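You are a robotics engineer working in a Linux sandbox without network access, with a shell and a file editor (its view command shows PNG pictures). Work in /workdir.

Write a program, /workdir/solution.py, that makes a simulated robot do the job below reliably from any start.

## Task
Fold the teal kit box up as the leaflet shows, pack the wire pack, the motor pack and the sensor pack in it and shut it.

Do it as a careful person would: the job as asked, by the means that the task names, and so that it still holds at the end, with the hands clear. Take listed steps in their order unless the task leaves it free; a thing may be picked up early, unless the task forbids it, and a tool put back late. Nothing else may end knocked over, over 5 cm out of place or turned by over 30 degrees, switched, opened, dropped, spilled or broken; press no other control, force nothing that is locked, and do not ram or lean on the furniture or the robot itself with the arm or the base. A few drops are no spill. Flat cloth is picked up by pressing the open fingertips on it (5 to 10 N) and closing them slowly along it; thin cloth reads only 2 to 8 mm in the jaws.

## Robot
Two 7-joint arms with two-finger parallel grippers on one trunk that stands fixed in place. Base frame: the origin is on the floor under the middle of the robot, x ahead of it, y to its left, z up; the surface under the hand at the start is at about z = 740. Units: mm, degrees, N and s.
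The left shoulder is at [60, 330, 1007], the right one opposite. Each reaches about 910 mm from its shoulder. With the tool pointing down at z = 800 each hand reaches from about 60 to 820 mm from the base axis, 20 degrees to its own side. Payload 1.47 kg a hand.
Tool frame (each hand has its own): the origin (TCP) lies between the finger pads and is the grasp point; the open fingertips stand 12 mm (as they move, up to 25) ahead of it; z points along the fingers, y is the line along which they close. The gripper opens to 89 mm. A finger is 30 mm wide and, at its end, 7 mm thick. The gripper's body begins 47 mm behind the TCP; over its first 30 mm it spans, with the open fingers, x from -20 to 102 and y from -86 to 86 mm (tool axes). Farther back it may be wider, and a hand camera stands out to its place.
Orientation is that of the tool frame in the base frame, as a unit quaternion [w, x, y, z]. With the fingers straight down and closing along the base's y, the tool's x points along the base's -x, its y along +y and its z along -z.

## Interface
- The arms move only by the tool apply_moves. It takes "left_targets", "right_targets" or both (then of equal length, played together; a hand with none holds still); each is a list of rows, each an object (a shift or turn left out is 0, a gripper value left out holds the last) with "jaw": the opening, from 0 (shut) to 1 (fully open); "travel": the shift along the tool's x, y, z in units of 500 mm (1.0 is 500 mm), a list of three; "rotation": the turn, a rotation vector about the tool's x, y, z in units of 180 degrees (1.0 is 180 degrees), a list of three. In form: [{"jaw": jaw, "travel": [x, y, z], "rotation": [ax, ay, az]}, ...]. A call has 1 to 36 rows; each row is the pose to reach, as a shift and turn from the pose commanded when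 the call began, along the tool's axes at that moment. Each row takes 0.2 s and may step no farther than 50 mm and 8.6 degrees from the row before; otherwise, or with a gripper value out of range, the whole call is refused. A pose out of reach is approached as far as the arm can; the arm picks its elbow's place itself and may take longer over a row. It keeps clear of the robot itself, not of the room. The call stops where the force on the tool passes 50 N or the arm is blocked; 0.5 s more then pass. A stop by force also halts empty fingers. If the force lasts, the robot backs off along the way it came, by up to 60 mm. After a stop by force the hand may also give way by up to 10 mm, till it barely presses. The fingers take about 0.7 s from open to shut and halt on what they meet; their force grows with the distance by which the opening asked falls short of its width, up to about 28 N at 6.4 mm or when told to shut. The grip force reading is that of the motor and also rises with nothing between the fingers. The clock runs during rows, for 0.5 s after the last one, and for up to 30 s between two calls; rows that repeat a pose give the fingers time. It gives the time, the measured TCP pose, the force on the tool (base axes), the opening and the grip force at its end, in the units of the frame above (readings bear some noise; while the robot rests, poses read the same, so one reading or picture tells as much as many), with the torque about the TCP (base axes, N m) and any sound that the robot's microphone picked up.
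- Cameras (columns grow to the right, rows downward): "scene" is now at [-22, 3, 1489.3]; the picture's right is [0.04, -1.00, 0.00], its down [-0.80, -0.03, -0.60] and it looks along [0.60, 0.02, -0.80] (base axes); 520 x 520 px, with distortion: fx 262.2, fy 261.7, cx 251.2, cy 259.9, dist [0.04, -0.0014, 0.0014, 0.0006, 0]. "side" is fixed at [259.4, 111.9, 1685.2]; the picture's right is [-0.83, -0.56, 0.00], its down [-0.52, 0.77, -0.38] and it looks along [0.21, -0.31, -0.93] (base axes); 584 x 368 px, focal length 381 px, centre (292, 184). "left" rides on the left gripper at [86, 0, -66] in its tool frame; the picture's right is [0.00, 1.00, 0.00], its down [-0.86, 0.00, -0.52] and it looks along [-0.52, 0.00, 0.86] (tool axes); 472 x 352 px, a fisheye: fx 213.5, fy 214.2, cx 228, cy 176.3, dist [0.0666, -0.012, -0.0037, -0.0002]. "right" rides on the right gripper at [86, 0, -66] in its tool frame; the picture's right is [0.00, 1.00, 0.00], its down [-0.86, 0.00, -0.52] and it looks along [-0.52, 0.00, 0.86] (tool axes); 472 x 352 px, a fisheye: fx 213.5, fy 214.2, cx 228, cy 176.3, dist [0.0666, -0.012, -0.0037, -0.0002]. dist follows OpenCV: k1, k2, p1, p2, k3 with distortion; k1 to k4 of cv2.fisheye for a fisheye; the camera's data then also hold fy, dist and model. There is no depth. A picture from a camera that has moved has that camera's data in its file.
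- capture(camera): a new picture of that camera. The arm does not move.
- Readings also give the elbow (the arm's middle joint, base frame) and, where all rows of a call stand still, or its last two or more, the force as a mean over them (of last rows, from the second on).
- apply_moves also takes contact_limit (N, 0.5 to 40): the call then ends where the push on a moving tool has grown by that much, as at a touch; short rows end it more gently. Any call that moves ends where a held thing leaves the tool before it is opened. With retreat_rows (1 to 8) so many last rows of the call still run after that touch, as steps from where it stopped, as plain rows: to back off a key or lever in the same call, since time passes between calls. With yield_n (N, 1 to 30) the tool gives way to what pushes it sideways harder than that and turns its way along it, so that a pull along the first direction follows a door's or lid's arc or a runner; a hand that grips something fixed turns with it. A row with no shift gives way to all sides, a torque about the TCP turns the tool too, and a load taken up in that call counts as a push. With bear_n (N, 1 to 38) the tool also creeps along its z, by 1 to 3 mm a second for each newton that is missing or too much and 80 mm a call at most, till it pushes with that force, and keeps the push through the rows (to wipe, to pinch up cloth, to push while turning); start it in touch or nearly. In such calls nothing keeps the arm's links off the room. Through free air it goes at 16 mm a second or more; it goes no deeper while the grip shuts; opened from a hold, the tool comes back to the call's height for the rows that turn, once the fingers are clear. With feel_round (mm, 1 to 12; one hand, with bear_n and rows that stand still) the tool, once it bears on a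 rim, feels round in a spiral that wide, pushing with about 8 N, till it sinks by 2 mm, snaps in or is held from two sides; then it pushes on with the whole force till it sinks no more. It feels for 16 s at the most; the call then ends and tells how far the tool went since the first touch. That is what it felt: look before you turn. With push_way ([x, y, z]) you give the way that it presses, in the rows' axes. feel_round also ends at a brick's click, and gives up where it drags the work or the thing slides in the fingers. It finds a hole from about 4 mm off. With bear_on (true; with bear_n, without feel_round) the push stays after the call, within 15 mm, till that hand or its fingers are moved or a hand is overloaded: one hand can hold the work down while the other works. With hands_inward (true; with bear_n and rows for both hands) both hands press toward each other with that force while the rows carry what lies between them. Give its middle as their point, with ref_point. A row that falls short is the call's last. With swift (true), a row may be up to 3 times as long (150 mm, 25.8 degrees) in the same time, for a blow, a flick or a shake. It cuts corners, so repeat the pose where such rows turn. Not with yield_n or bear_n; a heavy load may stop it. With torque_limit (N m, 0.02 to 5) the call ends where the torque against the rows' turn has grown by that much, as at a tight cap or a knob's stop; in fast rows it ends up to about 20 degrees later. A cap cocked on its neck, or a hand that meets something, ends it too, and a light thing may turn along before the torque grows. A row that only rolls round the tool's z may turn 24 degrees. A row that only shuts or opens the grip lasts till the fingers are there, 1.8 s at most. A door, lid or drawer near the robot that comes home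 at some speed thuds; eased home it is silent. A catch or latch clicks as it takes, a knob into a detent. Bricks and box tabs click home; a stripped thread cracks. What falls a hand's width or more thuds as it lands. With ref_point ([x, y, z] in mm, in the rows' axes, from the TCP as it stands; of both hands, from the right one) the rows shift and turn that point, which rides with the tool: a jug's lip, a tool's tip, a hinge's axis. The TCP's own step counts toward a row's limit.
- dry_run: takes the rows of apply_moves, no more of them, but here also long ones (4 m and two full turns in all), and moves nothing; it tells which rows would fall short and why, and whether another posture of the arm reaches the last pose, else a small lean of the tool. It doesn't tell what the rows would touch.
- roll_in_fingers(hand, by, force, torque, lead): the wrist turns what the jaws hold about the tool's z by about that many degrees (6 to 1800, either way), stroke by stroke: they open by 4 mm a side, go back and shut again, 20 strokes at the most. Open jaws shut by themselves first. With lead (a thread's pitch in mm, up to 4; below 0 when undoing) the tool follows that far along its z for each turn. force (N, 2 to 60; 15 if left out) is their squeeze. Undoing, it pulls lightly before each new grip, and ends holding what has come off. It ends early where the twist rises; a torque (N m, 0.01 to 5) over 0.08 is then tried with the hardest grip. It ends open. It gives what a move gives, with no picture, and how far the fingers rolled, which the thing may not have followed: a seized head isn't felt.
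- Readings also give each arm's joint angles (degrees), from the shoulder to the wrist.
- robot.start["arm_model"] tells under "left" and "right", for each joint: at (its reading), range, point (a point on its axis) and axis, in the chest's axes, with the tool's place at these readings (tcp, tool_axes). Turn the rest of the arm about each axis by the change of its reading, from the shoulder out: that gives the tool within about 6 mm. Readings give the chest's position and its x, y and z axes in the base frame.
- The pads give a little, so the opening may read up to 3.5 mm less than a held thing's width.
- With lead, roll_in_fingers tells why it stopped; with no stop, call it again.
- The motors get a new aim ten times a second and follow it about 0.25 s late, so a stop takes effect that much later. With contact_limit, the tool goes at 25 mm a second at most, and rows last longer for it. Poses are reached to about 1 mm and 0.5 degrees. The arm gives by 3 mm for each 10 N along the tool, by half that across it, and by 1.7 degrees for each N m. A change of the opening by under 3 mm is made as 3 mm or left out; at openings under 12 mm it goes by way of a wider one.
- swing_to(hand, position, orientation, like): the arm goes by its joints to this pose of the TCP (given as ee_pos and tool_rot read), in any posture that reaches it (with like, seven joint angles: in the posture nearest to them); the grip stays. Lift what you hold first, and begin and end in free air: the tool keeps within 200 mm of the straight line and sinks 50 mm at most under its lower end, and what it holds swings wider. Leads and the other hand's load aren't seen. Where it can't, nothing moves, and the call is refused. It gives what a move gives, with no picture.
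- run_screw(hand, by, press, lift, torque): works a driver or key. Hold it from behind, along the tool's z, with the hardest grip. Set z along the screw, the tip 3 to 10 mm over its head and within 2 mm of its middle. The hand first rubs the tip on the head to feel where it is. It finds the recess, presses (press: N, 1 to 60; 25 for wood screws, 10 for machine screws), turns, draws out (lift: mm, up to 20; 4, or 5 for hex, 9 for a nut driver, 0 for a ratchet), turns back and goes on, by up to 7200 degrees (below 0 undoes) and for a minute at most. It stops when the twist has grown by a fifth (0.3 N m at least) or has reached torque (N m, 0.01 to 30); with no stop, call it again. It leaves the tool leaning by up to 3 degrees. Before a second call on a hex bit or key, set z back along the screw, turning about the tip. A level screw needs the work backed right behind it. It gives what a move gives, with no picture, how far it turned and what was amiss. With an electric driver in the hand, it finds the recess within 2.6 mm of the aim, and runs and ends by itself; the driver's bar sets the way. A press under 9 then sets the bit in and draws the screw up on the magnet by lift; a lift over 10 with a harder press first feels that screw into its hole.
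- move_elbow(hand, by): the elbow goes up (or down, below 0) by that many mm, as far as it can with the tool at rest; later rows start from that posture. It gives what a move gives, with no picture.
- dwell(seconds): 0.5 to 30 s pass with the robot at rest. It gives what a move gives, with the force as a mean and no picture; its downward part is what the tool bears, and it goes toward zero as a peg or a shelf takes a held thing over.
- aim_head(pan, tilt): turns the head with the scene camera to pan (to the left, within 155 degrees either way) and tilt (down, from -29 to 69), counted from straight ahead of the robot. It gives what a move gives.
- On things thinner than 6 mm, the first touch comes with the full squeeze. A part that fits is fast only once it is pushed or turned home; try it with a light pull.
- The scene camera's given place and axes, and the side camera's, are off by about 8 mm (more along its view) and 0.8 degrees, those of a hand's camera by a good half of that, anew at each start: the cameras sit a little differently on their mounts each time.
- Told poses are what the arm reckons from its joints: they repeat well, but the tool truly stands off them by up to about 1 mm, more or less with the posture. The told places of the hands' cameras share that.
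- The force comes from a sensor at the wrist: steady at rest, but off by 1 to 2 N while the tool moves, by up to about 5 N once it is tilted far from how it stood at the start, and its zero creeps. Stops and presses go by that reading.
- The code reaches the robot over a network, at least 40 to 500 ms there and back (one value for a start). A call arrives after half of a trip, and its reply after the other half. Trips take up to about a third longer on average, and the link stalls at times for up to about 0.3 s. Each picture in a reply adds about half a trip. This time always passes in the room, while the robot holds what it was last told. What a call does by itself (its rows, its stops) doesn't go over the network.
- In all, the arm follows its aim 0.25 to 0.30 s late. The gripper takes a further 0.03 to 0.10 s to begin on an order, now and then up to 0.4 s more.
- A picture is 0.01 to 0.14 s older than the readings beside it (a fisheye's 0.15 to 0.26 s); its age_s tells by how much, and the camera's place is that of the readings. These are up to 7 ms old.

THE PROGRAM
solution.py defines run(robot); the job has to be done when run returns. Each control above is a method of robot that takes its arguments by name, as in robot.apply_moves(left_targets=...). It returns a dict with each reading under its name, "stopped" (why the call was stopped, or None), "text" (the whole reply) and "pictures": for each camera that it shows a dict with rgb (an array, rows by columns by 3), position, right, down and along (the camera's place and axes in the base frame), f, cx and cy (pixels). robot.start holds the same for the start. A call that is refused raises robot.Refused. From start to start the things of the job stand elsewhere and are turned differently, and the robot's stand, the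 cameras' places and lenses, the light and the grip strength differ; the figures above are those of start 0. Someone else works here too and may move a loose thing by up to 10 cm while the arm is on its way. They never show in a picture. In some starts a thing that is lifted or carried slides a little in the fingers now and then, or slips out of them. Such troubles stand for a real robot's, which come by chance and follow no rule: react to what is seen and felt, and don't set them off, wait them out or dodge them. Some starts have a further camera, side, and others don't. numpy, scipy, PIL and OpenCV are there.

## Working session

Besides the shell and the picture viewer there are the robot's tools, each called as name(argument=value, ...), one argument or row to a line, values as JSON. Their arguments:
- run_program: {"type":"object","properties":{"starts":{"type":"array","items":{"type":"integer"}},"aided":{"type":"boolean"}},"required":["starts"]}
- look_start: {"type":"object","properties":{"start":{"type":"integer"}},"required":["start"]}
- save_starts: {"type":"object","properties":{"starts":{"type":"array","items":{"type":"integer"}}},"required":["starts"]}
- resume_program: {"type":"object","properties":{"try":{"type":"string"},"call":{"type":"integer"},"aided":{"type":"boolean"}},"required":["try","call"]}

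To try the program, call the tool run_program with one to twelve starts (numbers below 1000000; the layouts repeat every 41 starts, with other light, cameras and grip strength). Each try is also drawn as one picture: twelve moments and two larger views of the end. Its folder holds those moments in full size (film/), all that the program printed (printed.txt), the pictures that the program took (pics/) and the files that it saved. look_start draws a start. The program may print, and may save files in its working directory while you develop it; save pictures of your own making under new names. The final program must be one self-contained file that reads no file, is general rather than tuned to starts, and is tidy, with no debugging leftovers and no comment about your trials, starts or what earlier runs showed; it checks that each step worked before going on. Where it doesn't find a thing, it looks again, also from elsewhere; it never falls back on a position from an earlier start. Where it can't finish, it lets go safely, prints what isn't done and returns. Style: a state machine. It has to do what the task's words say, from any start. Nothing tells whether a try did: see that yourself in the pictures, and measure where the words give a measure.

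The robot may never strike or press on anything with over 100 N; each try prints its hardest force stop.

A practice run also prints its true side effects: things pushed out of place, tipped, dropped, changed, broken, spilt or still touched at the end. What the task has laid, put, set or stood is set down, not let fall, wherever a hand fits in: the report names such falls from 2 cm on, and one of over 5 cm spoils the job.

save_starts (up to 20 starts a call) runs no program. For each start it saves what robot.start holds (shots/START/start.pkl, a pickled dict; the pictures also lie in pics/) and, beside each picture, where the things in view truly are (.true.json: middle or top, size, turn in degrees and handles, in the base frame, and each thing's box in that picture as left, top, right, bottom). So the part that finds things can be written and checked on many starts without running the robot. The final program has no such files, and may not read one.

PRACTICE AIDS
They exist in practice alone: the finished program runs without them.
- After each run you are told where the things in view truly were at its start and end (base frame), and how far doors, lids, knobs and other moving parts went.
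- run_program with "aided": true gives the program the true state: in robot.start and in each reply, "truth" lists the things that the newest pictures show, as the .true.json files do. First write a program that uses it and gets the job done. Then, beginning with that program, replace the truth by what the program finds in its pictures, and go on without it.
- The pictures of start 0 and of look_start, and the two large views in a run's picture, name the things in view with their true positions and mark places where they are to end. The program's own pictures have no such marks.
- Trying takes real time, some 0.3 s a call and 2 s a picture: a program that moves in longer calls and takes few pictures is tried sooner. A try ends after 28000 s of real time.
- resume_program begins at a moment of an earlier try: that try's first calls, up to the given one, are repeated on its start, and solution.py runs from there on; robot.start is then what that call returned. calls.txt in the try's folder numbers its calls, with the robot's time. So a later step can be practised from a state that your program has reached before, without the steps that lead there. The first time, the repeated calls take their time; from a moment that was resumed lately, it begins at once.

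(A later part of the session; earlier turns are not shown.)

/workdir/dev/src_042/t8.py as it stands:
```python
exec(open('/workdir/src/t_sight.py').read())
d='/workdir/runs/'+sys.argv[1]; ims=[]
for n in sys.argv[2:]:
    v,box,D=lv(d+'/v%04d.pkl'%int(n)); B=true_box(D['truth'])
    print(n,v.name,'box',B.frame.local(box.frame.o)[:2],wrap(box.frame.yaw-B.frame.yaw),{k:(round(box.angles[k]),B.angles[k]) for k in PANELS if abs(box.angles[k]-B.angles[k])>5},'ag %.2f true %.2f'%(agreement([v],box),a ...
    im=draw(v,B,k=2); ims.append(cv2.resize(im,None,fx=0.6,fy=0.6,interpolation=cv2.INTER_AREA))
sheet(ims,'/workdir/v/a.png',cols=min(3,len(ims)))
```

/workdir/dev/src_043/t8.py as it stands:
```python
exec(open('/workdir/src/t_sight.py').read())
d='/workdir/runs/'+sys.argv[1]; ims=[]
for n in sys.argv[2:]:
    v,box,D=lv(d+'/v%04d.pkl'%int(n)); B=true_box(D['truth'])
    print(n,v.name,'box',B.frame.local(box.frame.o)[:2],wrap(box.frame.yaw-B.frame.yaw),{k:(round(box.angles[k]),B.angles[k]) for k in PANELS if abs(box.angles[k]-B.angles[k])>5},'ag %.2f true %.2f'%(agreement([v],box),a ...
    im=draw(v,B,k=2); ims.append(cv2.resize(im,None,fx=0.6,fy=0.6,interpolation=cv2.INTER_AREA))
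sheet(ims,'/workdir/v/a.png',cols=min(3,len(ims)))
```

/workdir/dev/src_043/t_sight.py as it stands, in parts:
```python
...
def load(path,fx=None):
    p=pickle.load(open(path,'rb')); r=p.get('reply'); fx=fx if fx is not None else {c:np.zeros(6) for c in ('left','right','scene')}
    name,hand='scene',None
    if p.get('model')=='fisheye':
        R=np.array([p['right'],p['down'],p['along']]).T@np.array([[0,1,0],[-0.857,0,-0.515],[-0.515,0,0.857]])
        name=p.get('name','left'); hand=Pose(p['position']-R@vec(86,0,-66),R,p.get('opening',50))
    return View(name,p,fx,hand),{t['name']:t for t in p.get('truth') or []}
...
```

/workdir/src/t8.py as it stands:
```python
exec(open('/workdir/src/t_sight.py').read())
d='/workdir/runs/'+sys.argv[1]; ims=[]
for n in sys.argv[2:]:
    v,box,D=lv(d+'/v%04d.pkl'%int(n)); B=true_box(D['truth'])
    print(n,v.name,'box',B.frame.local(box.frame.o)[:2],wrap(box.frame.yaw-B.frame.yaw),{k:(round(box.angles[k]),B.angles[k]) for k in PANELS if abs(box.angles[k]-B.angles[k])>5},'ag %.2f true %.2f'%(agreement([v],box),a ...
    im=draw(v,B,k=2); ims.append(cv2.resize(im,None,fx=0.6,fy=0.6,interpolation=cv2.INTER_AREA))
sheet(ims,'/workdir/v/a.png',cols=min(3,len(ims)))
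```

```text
truly, parts that move: teal kit box left side turns from 90 (shut) to 0 (open) degrees: -0 at the start, -0 to 148.3 on the way, 89.7 at the end; ceiling light key slides from 0 (shut) to 2 (open) mm: -0 at the start, -0 to -0 on the way, -0 at the end; teal kit box inner wall turns from 90 (shut) to 0 (open) degrees: -0 at the start, -0 to 109.6 on the way, 93.5 at the end; teal kit box back wall turns from 90 (shut) to 0 (open) degrees: -0 at the start, -3.2 to 90.5 on the way, 87.7 at the end; teal kit box front wall turns from 90 (shut) to 0 (open) degrees: -0 at the start, -0.2 to 90.6 on the way, 89.5 at the end; teal kit box left back ear turns from 90 (shut) to 0 (open) degrees: 0 at the start, -34.3 to 145.8 on the way, 89.5 at the end; teal kit box left front ear turns from 90 (shut) to 0 (open) degrees: -0 at the start, -34.3 to 151.4 on the way, 89.6 at the end; teal kit box wall top turns from 90 (shut) to 0 (open) degrees: -0 at the start, -0 to 142.8 on the way, 85.8 at the end
The box is folded, packed and shut.

start 12: the program ran to its end; ended at 1116 s after 517 calls; force stops 1, the hardest at 50 N; side effects: none; picture: runs/044_start12/film.png
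truly, at the start (base frame, mm): teal kit box middle [394.0, -109.0, 741.0], turned 150.0 degrees; wire pack middle [464.0, 150.0, 749.0], turned 43.0 degrees; teal kit box inside top [393.0, -111.0, 743.0], turned 150.0 degrees; motor pack middle [353.0, 148.0, 751.0], turned 156.0 degrees; sensor pack middle [630.0, 76.0, 749.0], turned 94.0 degrees; door lever middle [822.0, 462.0, 1021.0], turned to -0.0 degrees (shut 0.0, open 40.0); teal kit box left side middle [492.0, -165.0, 741.0], turned to -0.0 degrees (shut 90.0, open 0.0); teal kit box left back ear middle [444.0, -249.0, 741.0], turned to 0.0 degrees (shut 90.0, open 0.0); teal kit box back wall middle [346.0, -194.0, 741.0], turned to -0.0 degrees (shut 90.0, open 0.0); ceiling light key middle [789.0, 50.0, 1100.0], slid to -0.0 (shut 0.0, open 2.0); box leaflet middle [692.0, -223.0, 873.0], turned -90.0 degrees; teal kit box left lid wing middle [387.0, -327.0, 741.0], turned to 0.0 degrees (shut 90.0, open 0.0); teal kit box left front ear middle [540.0, -80.0, 741.0], turned to -0.0 degrees (shut 90.0, open 0.0); teal kit box lid middle [301.0, -274.0, 741.0], turned to -0.0 degrees (shut 90.0, open 0.0); teal kit box front wall middle [442.0, -25.0, 741.0], turned to -0.0 degrees (shut 90.0, open 0.0); teal kit box right side middle [297.0, -54.0, 741.0], turned to -0.0 degrees (shut 90.0, open 0.0)
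truly, at the end (base frame, mm): teal kit box middle [410.0, 4.0, 741.0], turned -179.0 degrees; wire pack middle [364.0, -1.0, 752.0], turned 91.0 degrees; teal kit box inside top [410.0, 2.0, 743.0], turned -179.0 degrees; motor pack middle [410.0, 3.0, 754.0], turned -89.0 degrees; sensor pack middle [461.0, 4.0, 752.0], turned 91.0 degrees; teal kit box wall top middle [409.0, 72.0, 793.0], turned to 86.0 degrees (shut 90.0, open 0.0); teal kit box front wall middle [409.0, 75.0, 767.0], turned to 89.5 degrees (shut 90.0, open 0.0); teal kit box inner wall middle [409.0, 68.0, 768.0], turned to 93.3 degrees (shut 90.0, open 0.0); teal kit box lid flap middle [409.0, 64.0, 767.0], turned to 85.3 degrees (shut 90.0, open 0.0); teal kit box lid middle [410.0, -3.0, 790.0], turned to 94.4 degrees (shut 90.0, open 0.0); teal kit box left front ear middle [466.0, 73.0, 767.0], turned to 89.6 degrees (shut 90.0, open 0.0); teal kit box right front ear middle [351.0, 71.0, 767.0], turned to 89.6 degrees (shut 90.0, open 0.0); teal kit box left lid wing middle [491.0, 1.0, 771.0], turned to 91.8 degrees (shut 90.0, open 0.0); teal kit box right lid wing middle [328.0, -3.0, 771.0], turned to 89.6 degrees (shut 90.0, open 0.0); teal kit box left side middle [497.0, 5.0, 767.0], turned to 89.6 degrees (shut 90.0, open 0.0); teal kit box right side middle [323.0, 2.0, 767.0], turned to 89.6 degrees (shut 90.0, open 0.0)
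truly, parts that move: door lever turns from 0 (shut) to 40 (open) degrees: -0 at the start, -0 to -0 on the way, -0 at the end; teal kit box left side turns from 90 (shut) to 0 (open) degrees: -0 at the start, -0 to 148.2 on the way, 89.6 at the end; teal kit box left back ear turns from 90 (shut) to 0 (open) degrees: 0 at the start, -34 to 146 on the way, 89.6 at the end; teal kit box back wall turns from 90 (shut) to 0 (open) degrees: -0 at the start, -4.6 to 90.5 on the way, 87.6 at the end; ceiling light key slides from 0 (shut) to 2 (open) mm: -0 at the start, -0 to -0 on the way, -0 at the end; teal kit box left lid wing turns from 90 (shut) to 0 (open) degrees: 0 at the start, 0 to 155.8 on the way, 91.8 at the end; teal kit box left front ear turns from 90 (shut) to 0 (open) degrees: -0 at the start, -34 to 151.8 on the way, 89.6 at the end; teal kit box lid turns from 90 (shut) to 0 (open) degrees: -0 at the start, -0.3 to 94.4 on the way, 94.4 at the end
Setback in fold_sides: stopped in row 7 (right hand): the held thing left the tool; the commanded pose is now the measured one
Setback in fold_wings: stopped in row 3 (left hand): the force on the tool passed its limit at 50 N (the readings are from after the stop) (hand on the other arm); the commanded pose is now the measured one
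Setback in recover: it found no way there; nothing moved
The box is folded, packed and shut.

start 14: the program ran to its end; ended at 1176 s after 506 calls; force stops 0; side effects: none; picture: runs/044_start14/film.png
truly, at the start (base frame, mm): teal kit box middle [476.0, -121.0, 741.0], turned 158.0 degrees; wire pack middle [676.0, 63.0, 749.0], turned 92.0 degrees; teal kit box inside top [475.0, -123.0, 743.0], turned 158.0 degrees; motor pack middle [550.0, 111.0, 751.0], turned 179.0 degrees; sensor pack middle [407.0, 85.0, 749.0], turned 157.0 degrees; teal kit box left back ear middle [544.0, -253.0, 741.0], turned to 0.0 degrees (shut 90.0, open 0.0); teal kit box back wall middle [440.0, -212.0, 741.0], turned to -0.0 degrees (shut 90.0, open 0.0); teal kit box left lid wing middle [499.0, -337.0, 741.0], turned to 0.0 degrees (shut 90.0, open 0.0); teal kit box lid middle [406.0, -297.0, 741.0], turned to -0.0 degrees (shut 90.0, open 0.0); teal kit box left side middle [580.0, -163.0, 741.0], turned to -0.0 degrees (shut 90.0, open 0.0); box leaflet middle [731.0, -212.0, 873.0], turned -94.0 degrees; teal kit box right back ear middle [336.0, -170.0, 741.0], turned to 0.0 degrees (shut 90.0, open 0.0); teal kit box right lid wing middle [311.0, -263.0, 741.0], turned to 0.0 degrees (shut 90.0, open 0.0); teal kit box lid flap middle [374.0, -379.0, 741.0], turned to 0.0 degrees (shut 90.0, open 0.0); teal kit box right side middle [372.0, -80.0, 741.0], turned to -0.0 degrees (shut 90.0, open 0.0); teal kit box left front ear middle [616.0, -72.0, 741.0], turned to -0.0 degrees (shut 90.0, open 0.0)
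truly, at the end (base frame, mm): teal kit box middle [450.0, 31.0, 741.0], turned -180.0 degrees; wire pack middle [402.0, 27.0, 752.0], turned -89.0 degrees; teal kit box inside top [450.0, 29.0, 743.0], turned -180.0 degrees; motor pack middle [448.0, 30.0, 754.0], turned 90.0 degrees; sensor pack middle [500.0, 31.0, 752.0], turned 90.0 degrees; teal kit box wall top middle [449.0, 99.0, 793.0], turned to 85.7 degrees (shut 90.0, open 0.0); teal kit box front wall middle [449.0, 103.0, 767.0], turned to 89.5 degrees (shut 90.0, open 0.0); teal kit box inner wall middle [449.0, 96.0, 768.0], turned to 93.6 degrees (shut 90.0, open 0.0); teal kit box lid flap middle [449.0, 91.0, 768.0], turned to 85.8 degrees (shut 90.0, open 0.0); teal kit box lid middle [450.0, 24.0, 791.0], turned to 93.8 degrees (shut 90.0, open 0.0); teal kit box left front ear middle [506.0, 100.0, 767.0], turned to 89.6 degrees (shut 90.0, open 0.0); teal kit box right front ear middle [392.0, 99.0, 767.0], turned to 89.6 degrees (shut 90.0, open 0.0); teal kit box left lid wing middle [532.0, 27.0, 772.0], turned to 89.1 degrees (shut 90.0, open 0.0); teal kit box right lid wing middle [367.0, 26.0, 772.0], turned to 89.5 degrees (shut 90.0, open 0.0); teal kit box left side middle [536.0, 32.0, 767.0], turned to 89.5 degrees (shut 90.0, open 0.0); teal kit box right side middle [363.0, 30.0, 767.0], turned to 89.5 degrees (shut 90.0, open 0.0)
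truly, parts that move: teal kit box left back ear turns from 90 (shut) to 0 (open) degrees: 0 at the start, -52.7 to 145.2 on the way, 89.5 at the end; teal kit box back wall turns from 90 (shut) to 0 (open) degrees: -0 at the start, -0.3 to 90.5 on the way, 87.6 at the end; teal kit box left lid wing turns from 90 (shut) to 0 (open) degrees: 0 at the start, 0 to 150 on the way, 89.1 at the end; teal kit box lid turns from 90 (shut) to 0 (open) degrees: -0 at the start, -0.1 to 93.8 on the way, 93.8 at the end; teal kit box left side turns from 90 (shut) to 0 (open) degrees: -0 at the start, -0 to 153 on the way, 89.5 at the end; teal kit box right back ear turns from 90 (shut) to 0 (open) degrees: 0 at the start, -34.2 to 146.4 on the way, 89.5 at the end; teal kit box right lid wing turns from 90 (shut) to 0 (open) degrees: 0 at the start, 0 to 152.3 on the way, 89.5 at the end; teal kit box lid flap turns from 90 (shut) to 0 (open) degrees: 0 at the start, 0 to 108.4 on the way, 85.8 at the end
The box is folded, packed and shut.

start 15: the program ran to its end; ended at 1172 s after 517 calls; force stops 0; side effects: none; picture: runs/044_start15/film.png
truly, at the start (base frame, mm): teal kit box middle [426.0, -102.0, 741.0], turned 174.0 degrees; wire pack middle [318.0, 229.0, 749.0], turned 10.0 degrees; teal kit box inside top [425.0, -104.0, 743.0], turned 174.0 degrees; motor pack middle [409.0, 150.0, 751.0], turned -50.0 degrees; sensor pack middle [683.0, 148.0, 749.0], turned 134.0 degrees; box leaflet middle [685.0, -146.0, 873.0], turned -87.0 degrees; teal kit box left back ear middle [527.0, -209.0, 741.0], turned to 0.0 degrees (shut 90.0, open 0.0); teal kit box left lid wing middle [507.0, -304.0, 741.0], turned to 0.0 degrees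 (shut 90.0, open 0.0); teal kit box left side middle [537.0, -113.0, 741.0], turned to -0.0 degrees (shut 90.0, open 0.0); teal kit box back wall middle [416.0, -199.0, 741.0], turned to -0.0 degrees (shut 90.0, open 0.0); teal kit box lid middle [407.0, -291.0, 741.0], turned to -0.0 degrees (shut 90.0, open 0.0); teal kit box lid flap middle [398.0, -378.0, 741.0], turned to 0.0 degrees (shut 90.0, open 0.0); teal kit box left front ear middle [547.0, -16.0, 741.0], turned to -0.0 degrees (shut 90.0, open 0.0); teal kit box right back ear middle [305.0, -187.0, 741.0], turned to 0.0 degrees (shut 90.0, open 0.0); teal kit box right lid wing middle [306.0, -284.0, 741.0], turned to 0.0 degrees (shut 90.0, open 0.0); teal kit box front wall middle [435.0, -5.0, 741.0], turned to -0.0 degrees (shut 90.0, open 0.0)
truly, at the end (base frame, mm): teal kit box middle [428.0, -3.0, 741.0], turned 179.0 degrees; wire pack middle [381.0, -3.0, 752.0], turned 89.0 degrees; teal kit box inside top [428.0, -4.0, 743.0], turned 179.0 degrees; motor pack middle [428.0, -3.0, 754.0], turned -91.0 degrees; sensor pack middle [479.0, -4.0, 752.0], turned -91.0 degrees; teal kit box wall top middle [428.0, 66.0, 792.0], turned to 93.1 degrees (shut 90.0, open 0.0); teal kit box front wall middle [428.0, 69.0, 767.0], turned to 89.5 degrees (shut 90.0, open 0.0); teal kit box inner wall middle [428.0, 62.0, 767.0], turned to 86.1 degrees (shut 90.0, open 0.0); teal kit box lid flap middle [428.0, 58.0, 766.0], turned to 85.2 degrees (shut 90.0, open 0.0); teal kit box lid middle [428.0, -10.0, 790.0], turned to 94.5 degrees (shut 90.0, open 0.0); teal kit box right front ear middle [371.0, 66.0, 767.0], turned to 89.6 degrees (shut 90.0, open 0.0); teal kit box left front ear middle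 [486.0, 65.0, 767.0], turned to 89.6 degrees (shut 90.0, open 0.0); teal kit box right lid wing middle [345.0, -7.0, 771.0], turned to 89.2 degrees (shut 90.0, open 0.0); teal kit box left lid wing middle [510.0, -8.0, 771.0], turned to 88.4 degrees (shut 90.0, open 0.0); teal kit box right side middle [341.0, -2.0, 767.0], turned to 89.6 degrees (shut 90.0, open 0.0); teal kit box left side middle [514.0, -3.0, 767.0], turned to 89.6 degrees (shut 90.0, open 0.0)
truly, parts that move: teal kit box left back ear turns from 90 (shut) to 0 (open) degrees: 0 at the start, -32.5 to 144.5 on the way, 89.5 at the end; teal kit box left lid wing turns from 90 (shut) to 0 (open) degrees: 0 at the start, 0 to 150.3 on the way, 88.4 at the end; teal kit box left side turns from 90 (shut) to 0 (open) degrees: -0 at the start, -0 to 147.9 on the way, 89.6 at the end; teal kit box back wall turns from 90 (shut) to 0 (open) degrees: -0 at the start, -0.2 to 90.5 on the way, 87.6 at the end; teal kit box lid turns from 90 (shut) to 0 (open) degrees: -0 at the start, -0.2 to 94.5 on the way, 94.5 at the end; teal kit box lid flap turns from 90 (shut) to 0 (open) degrees: 0 at the start, 0 to 108.5 on the way, 85.2 at the end; teal kit box left front ear turns from 90 (shut) to 0 (open) degrees: -0 at the start, -32.5 to 145.3 on the way, 89.6 at the end; teal kit box right back ear turns from 90 (shut) to 0 (open) degrees: 0 at the start, -32.1 to 144.1 on the way, 89.5 at the end
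Setback in pack: a finger landed on the sensor pack
The box is folded, packed and shut.

start 17: the program ran to its end; ended at 1239 s after 489 calls; force stops 0; side effects: none; picture: runs/044_start17/film.png
truly, at the start (base frame, mm): teal kit box middle [409.0, -102.0, 741.0], turned 151.0 degrees; wire pack middle [430.0, 190.0, 749.0], turned 92.0 degrees; teal kit box inside top [408.0, -103.0, 743.0], turned 151.0 degrees; motor pack middle [569.0, 97.0, 751.0], turned 22.0 degrees; sensor pack middle [581.0, 178.0, 749.0], turned 65.0 degrees; teal kit box left side middle [507.0, -156.0, 741.0], turned to -0.0 degrees (shut 90.0, open 0.0); teal kit box back wall middle [362.0, -187.0, 741.0], turned to -0.0 degrees (shut 90.0, open 0.0); teal kit box left back ear middle [460.0, -241.0, 741.0], turned to 0.0 degrees (shut 90.0, open 0.0); teal kit box front wall middle [456.0, -17.0, 741.0], turned to -0.0 degrees (shut 90.0, open 0.0); teal kit box left front ear middle [554.0, -71.0, 741.0], turned to -0.0 degrees (shut 90.0, open 0.0); teal kit box lid middle [317.0, -268.0, 741.0], turned to -0.0 degrees (shut 90.0, open 0.0); teal kit box left lid wing middle [404.0, -319.0, 741.0], turned to 0.0 degrees (shut 90.0, open 0.0); box leaflet middle [690.0, -212.0, 873.0], turned -93.0 degrees; teal kit box right side middle [310.0, -48.0, 741.0], turned to -0.0 degrees (shut 90.0, open 0.0); teal kit box right back ear middle [264.0, -132.0, 741.0], turned to 0.0 degrees (shut 90.0, open 0.0); teal kit box wall top middle [470.0, 8.0, 741.0], turned to -0.0 degrees (shut 90.0, open 0.0)
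truly, at the end (base frame, mm): teal kit box middle [412.0, -4.0, 741.0], turned 180.0 degrees; wire pack middle [366.0, -4.0, 752.0], turned 90.0 degrees; teal kit box inside top [412.0, -5.0, 743.0], turned 180.0 degrees; motor pack middle [412.0, -5.0, 754.0], turned -90.0 degrees; sensor pack middle [462.0, -2.0, 752.0], turned 90.0 degrees; teal kit box wall top middle [412.0, 65.0, 792.0], turned to 92.1 degrees (shut 90.0, open 0.0); teal kit box front wall middle [412.0, 68.0, 767.0], turned to 89.5 degrees (shut 90.0, open 0.0); teal kit box inner wall middle [412.0, 61.0, 767.0], turned to 87.2 degrees (shut 90.0, open 0.0); teal kit box lid flap middle [412.0, 57.0, 765.0], turned to 84.8 degrees (shut 90.0, open 0.0); teal kit box lid middle [411.0, -11.0, 789.0], turned to 94.8 degrees (shut 90.0, open 0.0); teal kit box right front ear middle [355.0, 65.0, 767.0], turned to 89.6 degrees (shut 90.0, open 0.0); teal kit box left front ear middle [469.0, 64.0, 767.0], turned to 89.6 degrees (shut 90.0, open 0.0); teal kit box right lid wing middle [329.0, -8.0, 770.0], turned to 89.5 degrees (shut 90.0, open 0.0); teal kit box left lid wing middle [493.0, -9.0, 770.0], turned to 90.2 degrees (shut 90.0, open 0.0); teal kit box right side middle [325.0, -3.0, 767.0], turned to 89.7 degrees (shut 90.0, open 0.0); teal kit box left side middle [498.0, -4.0, 767.0], turned to 89.7 degrees (shut 90.0, open 0.0)
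truly, parts that move: teal kit box left side turns from 90 (shut) to 0 (open) degrees: -0 at the start, -0 to 152.9 on the way, 89.7 at the end; teal kit box back wall turns from 90 (shut) to 0 (open) degrees: -0 at the start, -0.3 to 90.5 on the way, 87.8 at the end; teal kit box left back ear turns from 90 (shut) to 0 (open) degrees: 0 at the start, -52.4 to 145.9 on the way, 89.5 at the end; teal kit box front wall turns from 90 (shut) to 0 (open) degrees: -0 at the start, -0.1 to 90.7 on the way, 89.5 at the end; teal kit box left front ear turns from 90 (shut) to 0 (open) degrees: -0 at the start, -52.4 to 147.3 on the way, 89.6 at the end; teal kit box lid turns from 90 (shut) to 0 (open) degrees: -0 at the start, -0.2 to 94.8 on the way, 94.8 at the end; teal kit box left lid wing turns from 90 (shut) to 0 (open) degrees: 0 at the start, 0 to 152.9 on the way, 90.2 at the end; teal kit box right side turns from 90 (shut) to 0 (open) degrees: -0 at the start, -0 to 146.8 on the way, 89.7 at the end
Setback in pack: the grip on the motor pack failed
The box is folded, packed and shut.
```

```bash
cd /workdir && for s in 27 3 6; do c=$(grep -m1 '^square' runs/044_start$s/log.txt | awk '{print substr($2,2)}'); echo "== $s $c"; ./T 044_start$s $((c+1)) $((c+22)) 'NS|FS' b | grep -v ' R(.*o75 b' | cut -c1-110; awk '/^square/{p=1} p' runs/044_start$s/log.txt | head -8 | cut -c1-200; done
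```

```text
== 27 193
#197 R(-2 -190 2) F(-3 0 15) o78 b(0 0 0) 
#198 R(-2 -190 2) F(0 -1 19) o80 b(0 0 0) 
#199 R(-2 -190 2) F(-1 0 22) o81 b(0 0 0) 
#200 L(-114 18 98) F(0 0 0) o0 b(1 1 0) NS=85
#201 L(-112 20 38) F(0 0 0) o0 b(1 1 0) NS=85
#202 L(-100 20 38) F(-7 2 2) o0 b(6 -1 -1) NS=92
#203 L(-118 19 98) F(0 0 0) o0 b(6 -1 -1) NS=92
#204 L(106 25 97) F(0 0 0) o0 b(6 -1 -1) FS=84
#205 L(106 22 44) F(-1 0 1) o0 b(6 -1 -1) FS=83
#206 L(106 22 44) F(0 0 1) o0 b(6 -1 -1) FS=83
#207 L(105 22 149) F(0 0 -1) o0 b(6 -1 -1) FS=83
square_sides #193 459s
  SETBACK #206 a finger landed on the far side
recover #206 492s
   ! #209 left hand out of reach, approached as far as the arm can: row 3 (row 3: the arm is stretched; short by 10.0 mm and 0.0 degrees)
   ! #210 left hand out of reach, approached as far as the arm can: row 1 (row 1: the arm is stretched; short by 13.0 mm and 0.0 degrees)
   ! #211 left hand out of reach, approached as far as the arm can: row 1 (row 1: the arm is stretched; short by 9.0 mm and 0.0 degrees)
  look #218 (501 -107 -2) err(-0.1 -0.5 -0.0) ag0.87 NS=92/91.9
square_sides #218 513s
== 3 212
#216 R(0 -189 3) F(-1 0 16) o78 b(-1 0 0) 
#217 R(0 -189 3) F(-1 -2 23) o78 b(-1 0 0) 
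#218 L(-111 19 99) F(0 0 0) o0 b(0 0 0) NS=83
#219 L(-112 21 39) F(0 0 0) o0 b(0 0 0) NS=83
#220 L(-98 20 39) F(-6 2 2) o0 b(4 0 -1) NS=92
#221 L(-117 18 100) F(0 0 0) o0 b(4 0 -1) NS=86
#222 L(108 23 99) F(0 0 0) o0 b(4 0 -1) FS=84
#223 L(108 22 44) F(0 1 2) o0 b(4 0 -1) FS=82
#224 L(108 22 44) F(0 1 1) o0 b(4 0 -1) FS=81
#225 L(108 21 150) F(0 0 0) o0 b(4 -1 -1) NS=86 FS=81
#228 L(16 424 331) F(0 0 0) o40 R(59 -375 330) F(0 0 0) o40 b(4 0 -1) 
#233 L(-6 85 180) F(0 0 0) o20 R(3 -160 180) F(0 0 0) o21 b(4 -1 -1) NS=86 FS=81
square_sides #212 454s
  SETBACK #224 a finger landed on the far side
recover #224 484s
  look #235 (364 -22 -3) err(1.0 0.1 -0.2) ag0.90 NS=85/85.5
square_sides #235 505s
  SETBACK #247 a finger landed on the far side
recover #247 535s
  look #258 (370 -22 -4) err(1.3 0.0 -0.3) ag0.90 NS=84/85.5
== 6 228
#229 L(1 87 180) F(0 0 -1) o20 R(-2 -188 93) F(-1 0 -1) o76 b(0 -1 0) 
#230 R(-1 -189 10) F(-1 0 0) o76 b(0 -1 0) 
#231 R(0 -189 7) F(-1 0 0) o76 b(0 -1 0) 
#232 R(-1 -189 3) F(-3 -1 18) o77 b(0 -1 0) 
#233 R(-1 -189 2) F(-2 -1 22) o78 b(0 -1 0) 
#234 L(-113 21 99) F(0 -1 -1) o0 b(0 -1 0) NS=85
#235 L(-111 20 38) F(0 0 -1) o0 b(0 -1 0) NS=85
#236 L(-100 20 38) F(-7 1 2) o0 b(5 -1 -1) NS=92
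#237 L(-117 18 99) F(0 0 -1) o0 b(5 -1 -1) NS=89
#238 L(107 23 99) F(0 0 -1) o0 b(5 -1 -1) FS=88
#239 L(106 23 39) F(0 0 0) o0 b(5 -1 -1) FS=88
#240 L(99 22 41) F(7 2 0) o0 T1 b(-3 -1 1) FS=92
#241 L(115 19 99) F(0 0 -1) o0 b(-3 -1 1) FS=88
#244 L(5 86 180) F(0 0 -1) o20 R(0 -164 180) F(-1 0 0) o20 b(-3 -1 1) NS=89 FS=88
#247 L(1 161 130) F(0 0 -1) o46 R(0 -40 95) F(0 0 0) o0 b(-1 -1 0) NS=89 FS=88
#248 R(1 -38 12) F(0 0 0) o0 b(-1 -1 0) NS=89 FS=88
#249 R(1 -39 9) F(0 0 0) o0 b(-1 -1 0) NS=89 FS=88
#250 R(0 -39 3) F(-4 -1 22) o0 b(-1 -1 0) NS=89 FS=88
square_sides #228 482s
  look #246 (364 -26 -1) err(0.6 1.2 -0.0) ag0.91 NS=90/89.2 FS=90/88.4
lock_front #246 520s
  glance #252 err(1.9 2.5 -0.4) ag0.92
   ! #284 heard: click, click
  look #291 (365 -26 -1) err(0.4 1.0 0.1) ag0.94 FW=88/89.5
pack #291 588s
  pick #296 wire pack right (423 -523) err(1.8 -0.4 0.6) o35.6
```

```bash
cd /workdir && ./L2 044 10 11 12 14 15 17 6 | cut -c1-420; awk '/^turn_ears/{p=1} p' runs/044_start5/log.txt | head -8;  grep -B3 -A6 'grip on the wire' runs/044_start9/log.txt | cut -c1-150
```

```text
== 044_start10:  survey#0 librate#6 z739.5 err(-0.7 0.5 -0.1)  d_sides#33 [FS=92 FBE=-28 FFE=-30] pick:sL slide (444 -10 0) [NS=88 NBE=-14 NFE=-14] rn_ears#120 [NS=85 FS=86] [NS=84 FS=86] l_front#169 [WT=84] e_sides#197 [NS=89 FS=93] k_front#215 <click, click> [FW=91] pack#259
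  SETBACK #264 the grip on the wire pack failed
 recover#264 pack#274 pick:wL pick:mL pick:sL d_wings#318 [NWG=91] [FWG=90] ld_flap#381 [FLAP=64] ise_lid#411 [BW=31 LID=3] hut_lid#431 check#469
  look #473 (443 -8 1) err(-0.2 -0.1 0.3) ag0.77 LID=87/95.0 FLAP=90/84.7
END 982s cpu 23s FW=89.5 WT=94.9 IW=84.3 BW=87.7 LID=95 FLAP=84.7 NS=89.8 NWG=88.9 NBE=89.5 NFE=89.6 FS=89.8 FWG=88.1 FBE=89.5 FFE=89.6
== 044_start11:  survey#0 librate#6 z740.0 err(-0.1 0.8 0.0)  d_sides#32 [FS=89 FBE=-16 FFE=-16] pick:mR pick:wL slide (374 -43 0) [NS=89 NBE=-18 NFE=-19] rn_ears#133 [NS=84 FS=85] [NS=86 FS=89] l_front#182 [WT=83] e_sides#210 [NS=90 FS=90] k_front#228 <click, click> [FW=87] pack#273 pick:wR pick:mL pick:sL d_wings#317 slide (389 -23 -3) [NWG=79] [NWG=94] [FWG=92] ld_flap#408 [FLAP=65] ise_lid#438 slide (419 -38 0) [
  look #512 (419 -34 -1) err(1.3 -0.1 0.2) ag0.81 FLAP=90/84.8
END 1100s cpu 26s FW=89.5 WT=85.8 IW=93.5 BW=87.7 LID=94.7 FLAP=84.8 NS=89.7 NWG=89.6 NBE=89.5 NFE=89.6 FS=89.7 FWG=89.6 FBE=89.5 FFE=89.6
== 044_start12:  survey#0 librate#6 z739.6 err(-0.1 0.8 0.1)  d_sides#33 [NS=89 NBE=-16 NFE=-16] pick:mL pick:wR
  SETBACK #84 stopped in row 7 (right hand): the held thing left the tool; the commanded pose is now the measu
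 recover#84 d_sides#94 slide (409 -99 0) [FS=88 FBE=-15 FFE=-16] rn_ears#136 [NS=84 FS=84] [NS=89 FS=87] l_front#186 [WT=83] e_sides#214 [NS=90 FS=89] k_front#233 <click, click> [FW=87] pack#280 pick:wR pick:mL pick:sL d_wings#324 slide (413 -4 0) [NWG=91]
  !#377 stopped in row 3 (left): force on tool passed its limit at 50 N  (hand on other arm); 
  SETBACK #377 stopped in row 3 (left hand): the force on the tool passed its limit at 50 N (the readings are 
 recover#377
  !#378 left row 2: arm would meet other arm; short by 27 mm and 0 degrees)
   REFUSED swing_to it found no way there; nothing moved
 [FWG=-1] d_wings#392 [FWG=94] ld_flap#424 [FLAP=65] ise_lid#454 [BW=32 LID=3] hut_lid#474 check#512
  look #516 (410 3 1) err(-0.7 -0.6 0.2) ag0.82 LID=88/94.4 FLAP=90/85.3
END 1115s cpu 27s FW=89.5 WT=86 IW=93.3 BW=87.6 LID=94.4 FLAP=85.3 NS=89.6 NWG=89.6 NBE=89.6 NFE=89.6 FS=89.6 FWG=91.8 FBE=89.6 FFE=89.6
== 044_start14:  survey#0 librate#6 z740.2 err(-0.6 0.5 0.1)  d_sides#33 pick:sL [NS=89 NBE=-16 NFE=-18] pick:mR pick:sR slide (456 20 -6) [FS=91 FBE=-27 FFE=-29] rn_ears#151
  look #176 (455 18 -6) err(-0.4 -2.6 -0.1) ag0.91 
  glance #184 err(0.9 -3.3 -0.2) ag0.79
  glance #191 err(2.6 0.4 -0.0) ag0.91
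 [NS=84 FS=85] l_front#201 [WT=86] e_sides#230 [NS=90 FS=92] k_front#248 <click, click>
  look #297 (450 23 -5) err(-1.0 0.2 0.1) ag0.77 FW=94/89.5
 pack#297 pick:wL(676 59) err(1.2 -4.3 -0.2) o35.7 pick:mR pick:sR d_wings#343
  glance #345 err(-0.9 -3.1 0.4) ag0.62
 slide (451 25 0) [NWG=92] [FWG=91] ld_flap#416 [FLAP=64] ise_lid#446 [BW=32 LID=1] hut_lid#466 check#502
  look #506 (449 31 0) err(-1.0 0.1 -0.5) ag0.77 BW=93/87.6 LID=86/93.8 FLAP=90/85.8
END 1175s cpu 25s FW=89.5 WT=85.7 IW=93.6 BW=87.6 LID=93.8 FLAP=85.8 NS=89.5 NWG=89.5 NBE=89.5 NFE=89.6 FS=89.5 FWG=89.1 FBE=89.5 FFE=89.6
== 044_start15:  survey#0 librate#6 z739.4 err(-0.3 0.5 -0.0)  d_sides#33 [NS=89 NBE=-15 NFE=-16] pick:mR slide (413 -101 0) [FS=88 FBE=-13 FFE=-15] rn_ears#128 [NS=85 FS=84] [NS=86 FS=85] l_front#178 [WT=83] e_sides#207 [NS=90 FS=89] k_front#226 <click, click> [FW=87] pack#281 pick:wR pick:mL
  SETBACK #315 a finger landed on the sensor pack
 recover#315 pack#325 pick:sL d_wings#340 slide (408 -6 0) [NWG=91] [FWG=91] ld_flap#413 [FLAP=53] ise_lid#443 slide (428 -6 0)
  !#466 right row 16: arm would meet other arm; short by 5 mm and 2 degrees)
  look #476 (427 -6 -1) err(-0.1 -0.7 -0.1) ag0.81 BW=17/32.1 LID=25/0.2
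 hut_lid#476 check#513
  look #517 (428 -3 -1) err(0.2 -0.8 -0.1) ag0.86 LID=87/94.5 FLAP=90/85.2
END 1171s cpu 24s FW=89.5 WT=93.1 IW=86.1 BW=87.6 LID=94.5 FLAP=85.2 NS=89.6 NWG=89.2 NBE=89.5 NFE=89.6 FS=89.6 FWG=88.4 FBE=89.5 FFE=89.6
== 044_start17:  survey#0 librate#6 z740.0 err(0.1 0.3 0.2)  d_sides#32 [NS=89 NBE=-13 NFE=-13] slide (402 -93 0) [FS=91 FBE=-25 FFE=-27] rn_ears#106 [NS=84 FS=85] [NS=85 FS=85] l_front#155 [WT=84] e_sides#182 [NS=89 FS=92] k_front#200 <click, click> [FW=89] pack#243 pick:wL
  SETBACK #266 the grip on the motor pack failed
 recover#266 pack#276 pick:mL pick:sL d_wings#304 slide (412 -8 0) [NWG=80] [NWG=94] [FWG=93] ld_flap#396 [FLAP=65] ise_lid#426
  !#437 right row 16: arm would meet other arm; short by 7 mm and 3 degrees)
 [BW=32 LID=2] hut_lid#447 check#485
  look #489 (411 -5 -0) err(-0.4 -1.2 0.2) ag0.86 LID=87/94.8 FLAP=90/84.8
END 1237s cpu 24s FW=89.5 WT=92.1 IW=87.2 BW=87.8 LID=94.8 FLAP=84.8 NS=89.7 NWG=89.5 NBE=89.5 NFE=89.6 FS=89.7 FWG=90.2 FBE=89.5 FFE=89.6
== 044_start6:  survey#0 librate#6 z739.7 err(0.8 2.3 0.2)  d_sides#33 [FS=89 FBE=-14 FFE=-14] pick:mL pick:wR pick:sL slide (363 -27 -1) [NS=90 NBE=-18 NFE=-18] rn_ears#151
  glance #166 err(1.4 2.7 -0.5) ag0.95
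 [NS=86 FS=84] [NS=86 FS=89] l_front#200 [WT=84] e_sides#228 [NS=90 FS=90] k_front#246 <click, click> [FW=88] pack#291 pick:wR pick:mL(612 160) err(0.0 2.6 0.3) o56.0 pick:sR d_wings#336
  glance #339 err(-0.6 3.8 0.0) ag0.60
 slide (378 -8 -4) [NWG=92] [FWG=91] ld_flap#410 [FLAP=56] ise_lid#441
  glance #444 err(0.3 3.8 -0.1) ag0.69
 slide (407 -88 -1)
  look #473 (407 -89 -1) err(0.9 0.1 -0.1) ag0.77 LID=6/-0.1
 hut_lid#473 check#509
  look #513 (406 -83 -1) err(0.9 1.0 0.2) ag0.79 LID=86/94.1 FLAP=90/85.6
END 1039s cpu 26s FW=89.4 WT=90.9 IW=88.3 BW=87.6 LID=94.1 FLAP=85.6 NS=89.6 NWG=89.5 NBE=89.4 NFE=89.6 FS=89.6 FWG=88.6 FBE=89.4 FFE=89.6
turn_ears #138 262s
  SETBACK #145 the box has moved
recover #145 278s
  look #157 (355 -24 -1) err(0.4 -0.5 -0.1) ag0.95 
turn_ears #157 297s
  SETBACK #164 the box has moved
recover #164 312s
  look #176 (355 -25 -1) err(0.3 -0.8 -0.0) ag0.94 
fold_sides #33 59s
  glance #41 err(0.1 -0.5 0.1) ag0.82
  look #65 (403 -177 -2) err(-0.9 -0.8 0.0) ag0.98 FS=89/88.2 FBE=-16/-16.3 FFE=-16/-16.3
  SETBACK #71 the grip on the wire pack failed
recover #71 138s
  look #82 (403 -177 -2) err(-0.8 -0.6 0.0) ag0.97 
fold_sides #82 156s
  pick #88 motor pack right (548 45) err(-0.4 -0.7 -0.3) o56.0
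  look #97 (403 -177 -3) err(-0.5 -0.9 -0.1) ag0.97 
  glance #100 err(-0.2 -1.1 -0.4) ag0.85
```

```bash
cd /workdir && ./T 044_start12 366 380 'FWG' b | cut -c1-130; sed -n '372,377p' runs/044_start12/calls.txt | cut -c1-120;  python3 src/t8.py 044_start5 145 156 157; python3 - <<'E'
import pickle,numpy as np
for d,n,name in (('044_start9',68,'wire pack'),('044_start10',261,'wire pack'),('044_start17',263,'motor pack'),('044_start15',312,'sensor pack')):
    import glob
    fs=[f for f in sorted(glob.glob('/workdir/runs/%s/v*.pkl'%d)) if n-6<=int(f[-8:-4])<=n+14]
    print(d,[(f[-8:-4],(lambda t:t and (t['centre'][:2],t['yaw']))(pickle.load(open(f,'rb'))['now'].get(name))) for f in fs])
E
```

```text
#366 L(-58 -206 82) F(1 0 0) o0 R(60 -376 129) F(0 0 0) o45 b(-1 0 0) 
#367 L(-57 -205 10) F(0 0 0) o0 b(-1 0 0) 
#368 L(-57 -205 7) F(0 0 1) o0 b(-1 0 0) 
#369 L(-58 -204 2) F(-2 5 19) o0 b(0 0 0) 
#370 L(-58 -204 2) F(0 -1 27) o0 b(0 0 0) 
#371 L(-58 -204 2) F(-1 2 35) o0 b(0 0 0) 
#372 R(108 -205 102) F(0 0 0) o45 b(-1 0 0) 
#374 R(108 -206 6) F(0 0 0) o45 b(0 0 0) 
#375 R(108 -205 3) F(-1 0 3) o45 b(0 0 0) 
#376 R(102 -205 4) F(0 0 0) o45 b(0 0 0) 
#377 R(106 -209 6) F(0 0 0) o45 b(0 2 0) 
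#378 L(-58 -203 3) F(0 1 9) o0 b(0 2 0) 
#379 R(110 -207 149) F(0 0 0) o45 b(0 1 0) 
#380 L(-58 -204 109) F(1 0 0) o0 R(112 -207 256) F(0 0 0) o45 b(0 1 0) 
372 811.2 s apply_moves
373 811.5 s capture
374 813.5 s apply_moves
375 814.9 s apply_moves
376 816.3 s apply_moves
377 817.7 s apply_moves
145 right box [ 0.31 -0.54] 0.13009043153945754 {} ag 0.04 true 0.06
156 left box [ 0.7  -0.13] -0.066625283755684 {} ag 0.91 true 0.90
157 right box [ 0.7  -0.13] -0.066625283755684 {} ag 0.94 true 0.95
044_start9 [('0064', ([427.0, 98.0], -90.0)), ('0065', ([427.0, 98.0], -90.0)), ('0068', ([427.0, 98.0], -90.0)), ('0079', ([439.0, 171.0], -89.0)), ('0081', ([439.0, 171.0], -89.0)), ('0082', ([439.0, 171.0], -89.0))]
044_start10 [('0258', ([406.0, 269.0], 139.0)), ('0259', ([406.0, 269.0], 139.0)), ('0261', ([406.0, 269.0], 139.0)), ('0271', ([482.0, 259.0], 139.0)), ('0273', ([482.0, 259.0], 139.0)), ('0274', ([482.0, 259.0], 139.0))]
044_start17 [('0258', ([569.0, 97.0], 22.0)), ('0259', ([569.0, 97.0], 22.0)), ('0262', ([569.0, 97.0], 22.0)), ('0273', ([644.0, 86.0], 16.0)), ('0275', ([644.0, 86.0], 16.0)), ('0276', ([644.0, 86.0], 16.0))]
044_start15 [('0309', ([683.0, 148.0], 134.0)), ('0310', ([683.0, 148.0], 134.0)), ('0312', ([683.0, 148.0], 134.0)), ('0322', ([706.0, 197.0], 124.0)), ('0324', ([706.0, 197.0], 124.0)), ('0325', ([706.0, 197.0], 124.0))]
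```

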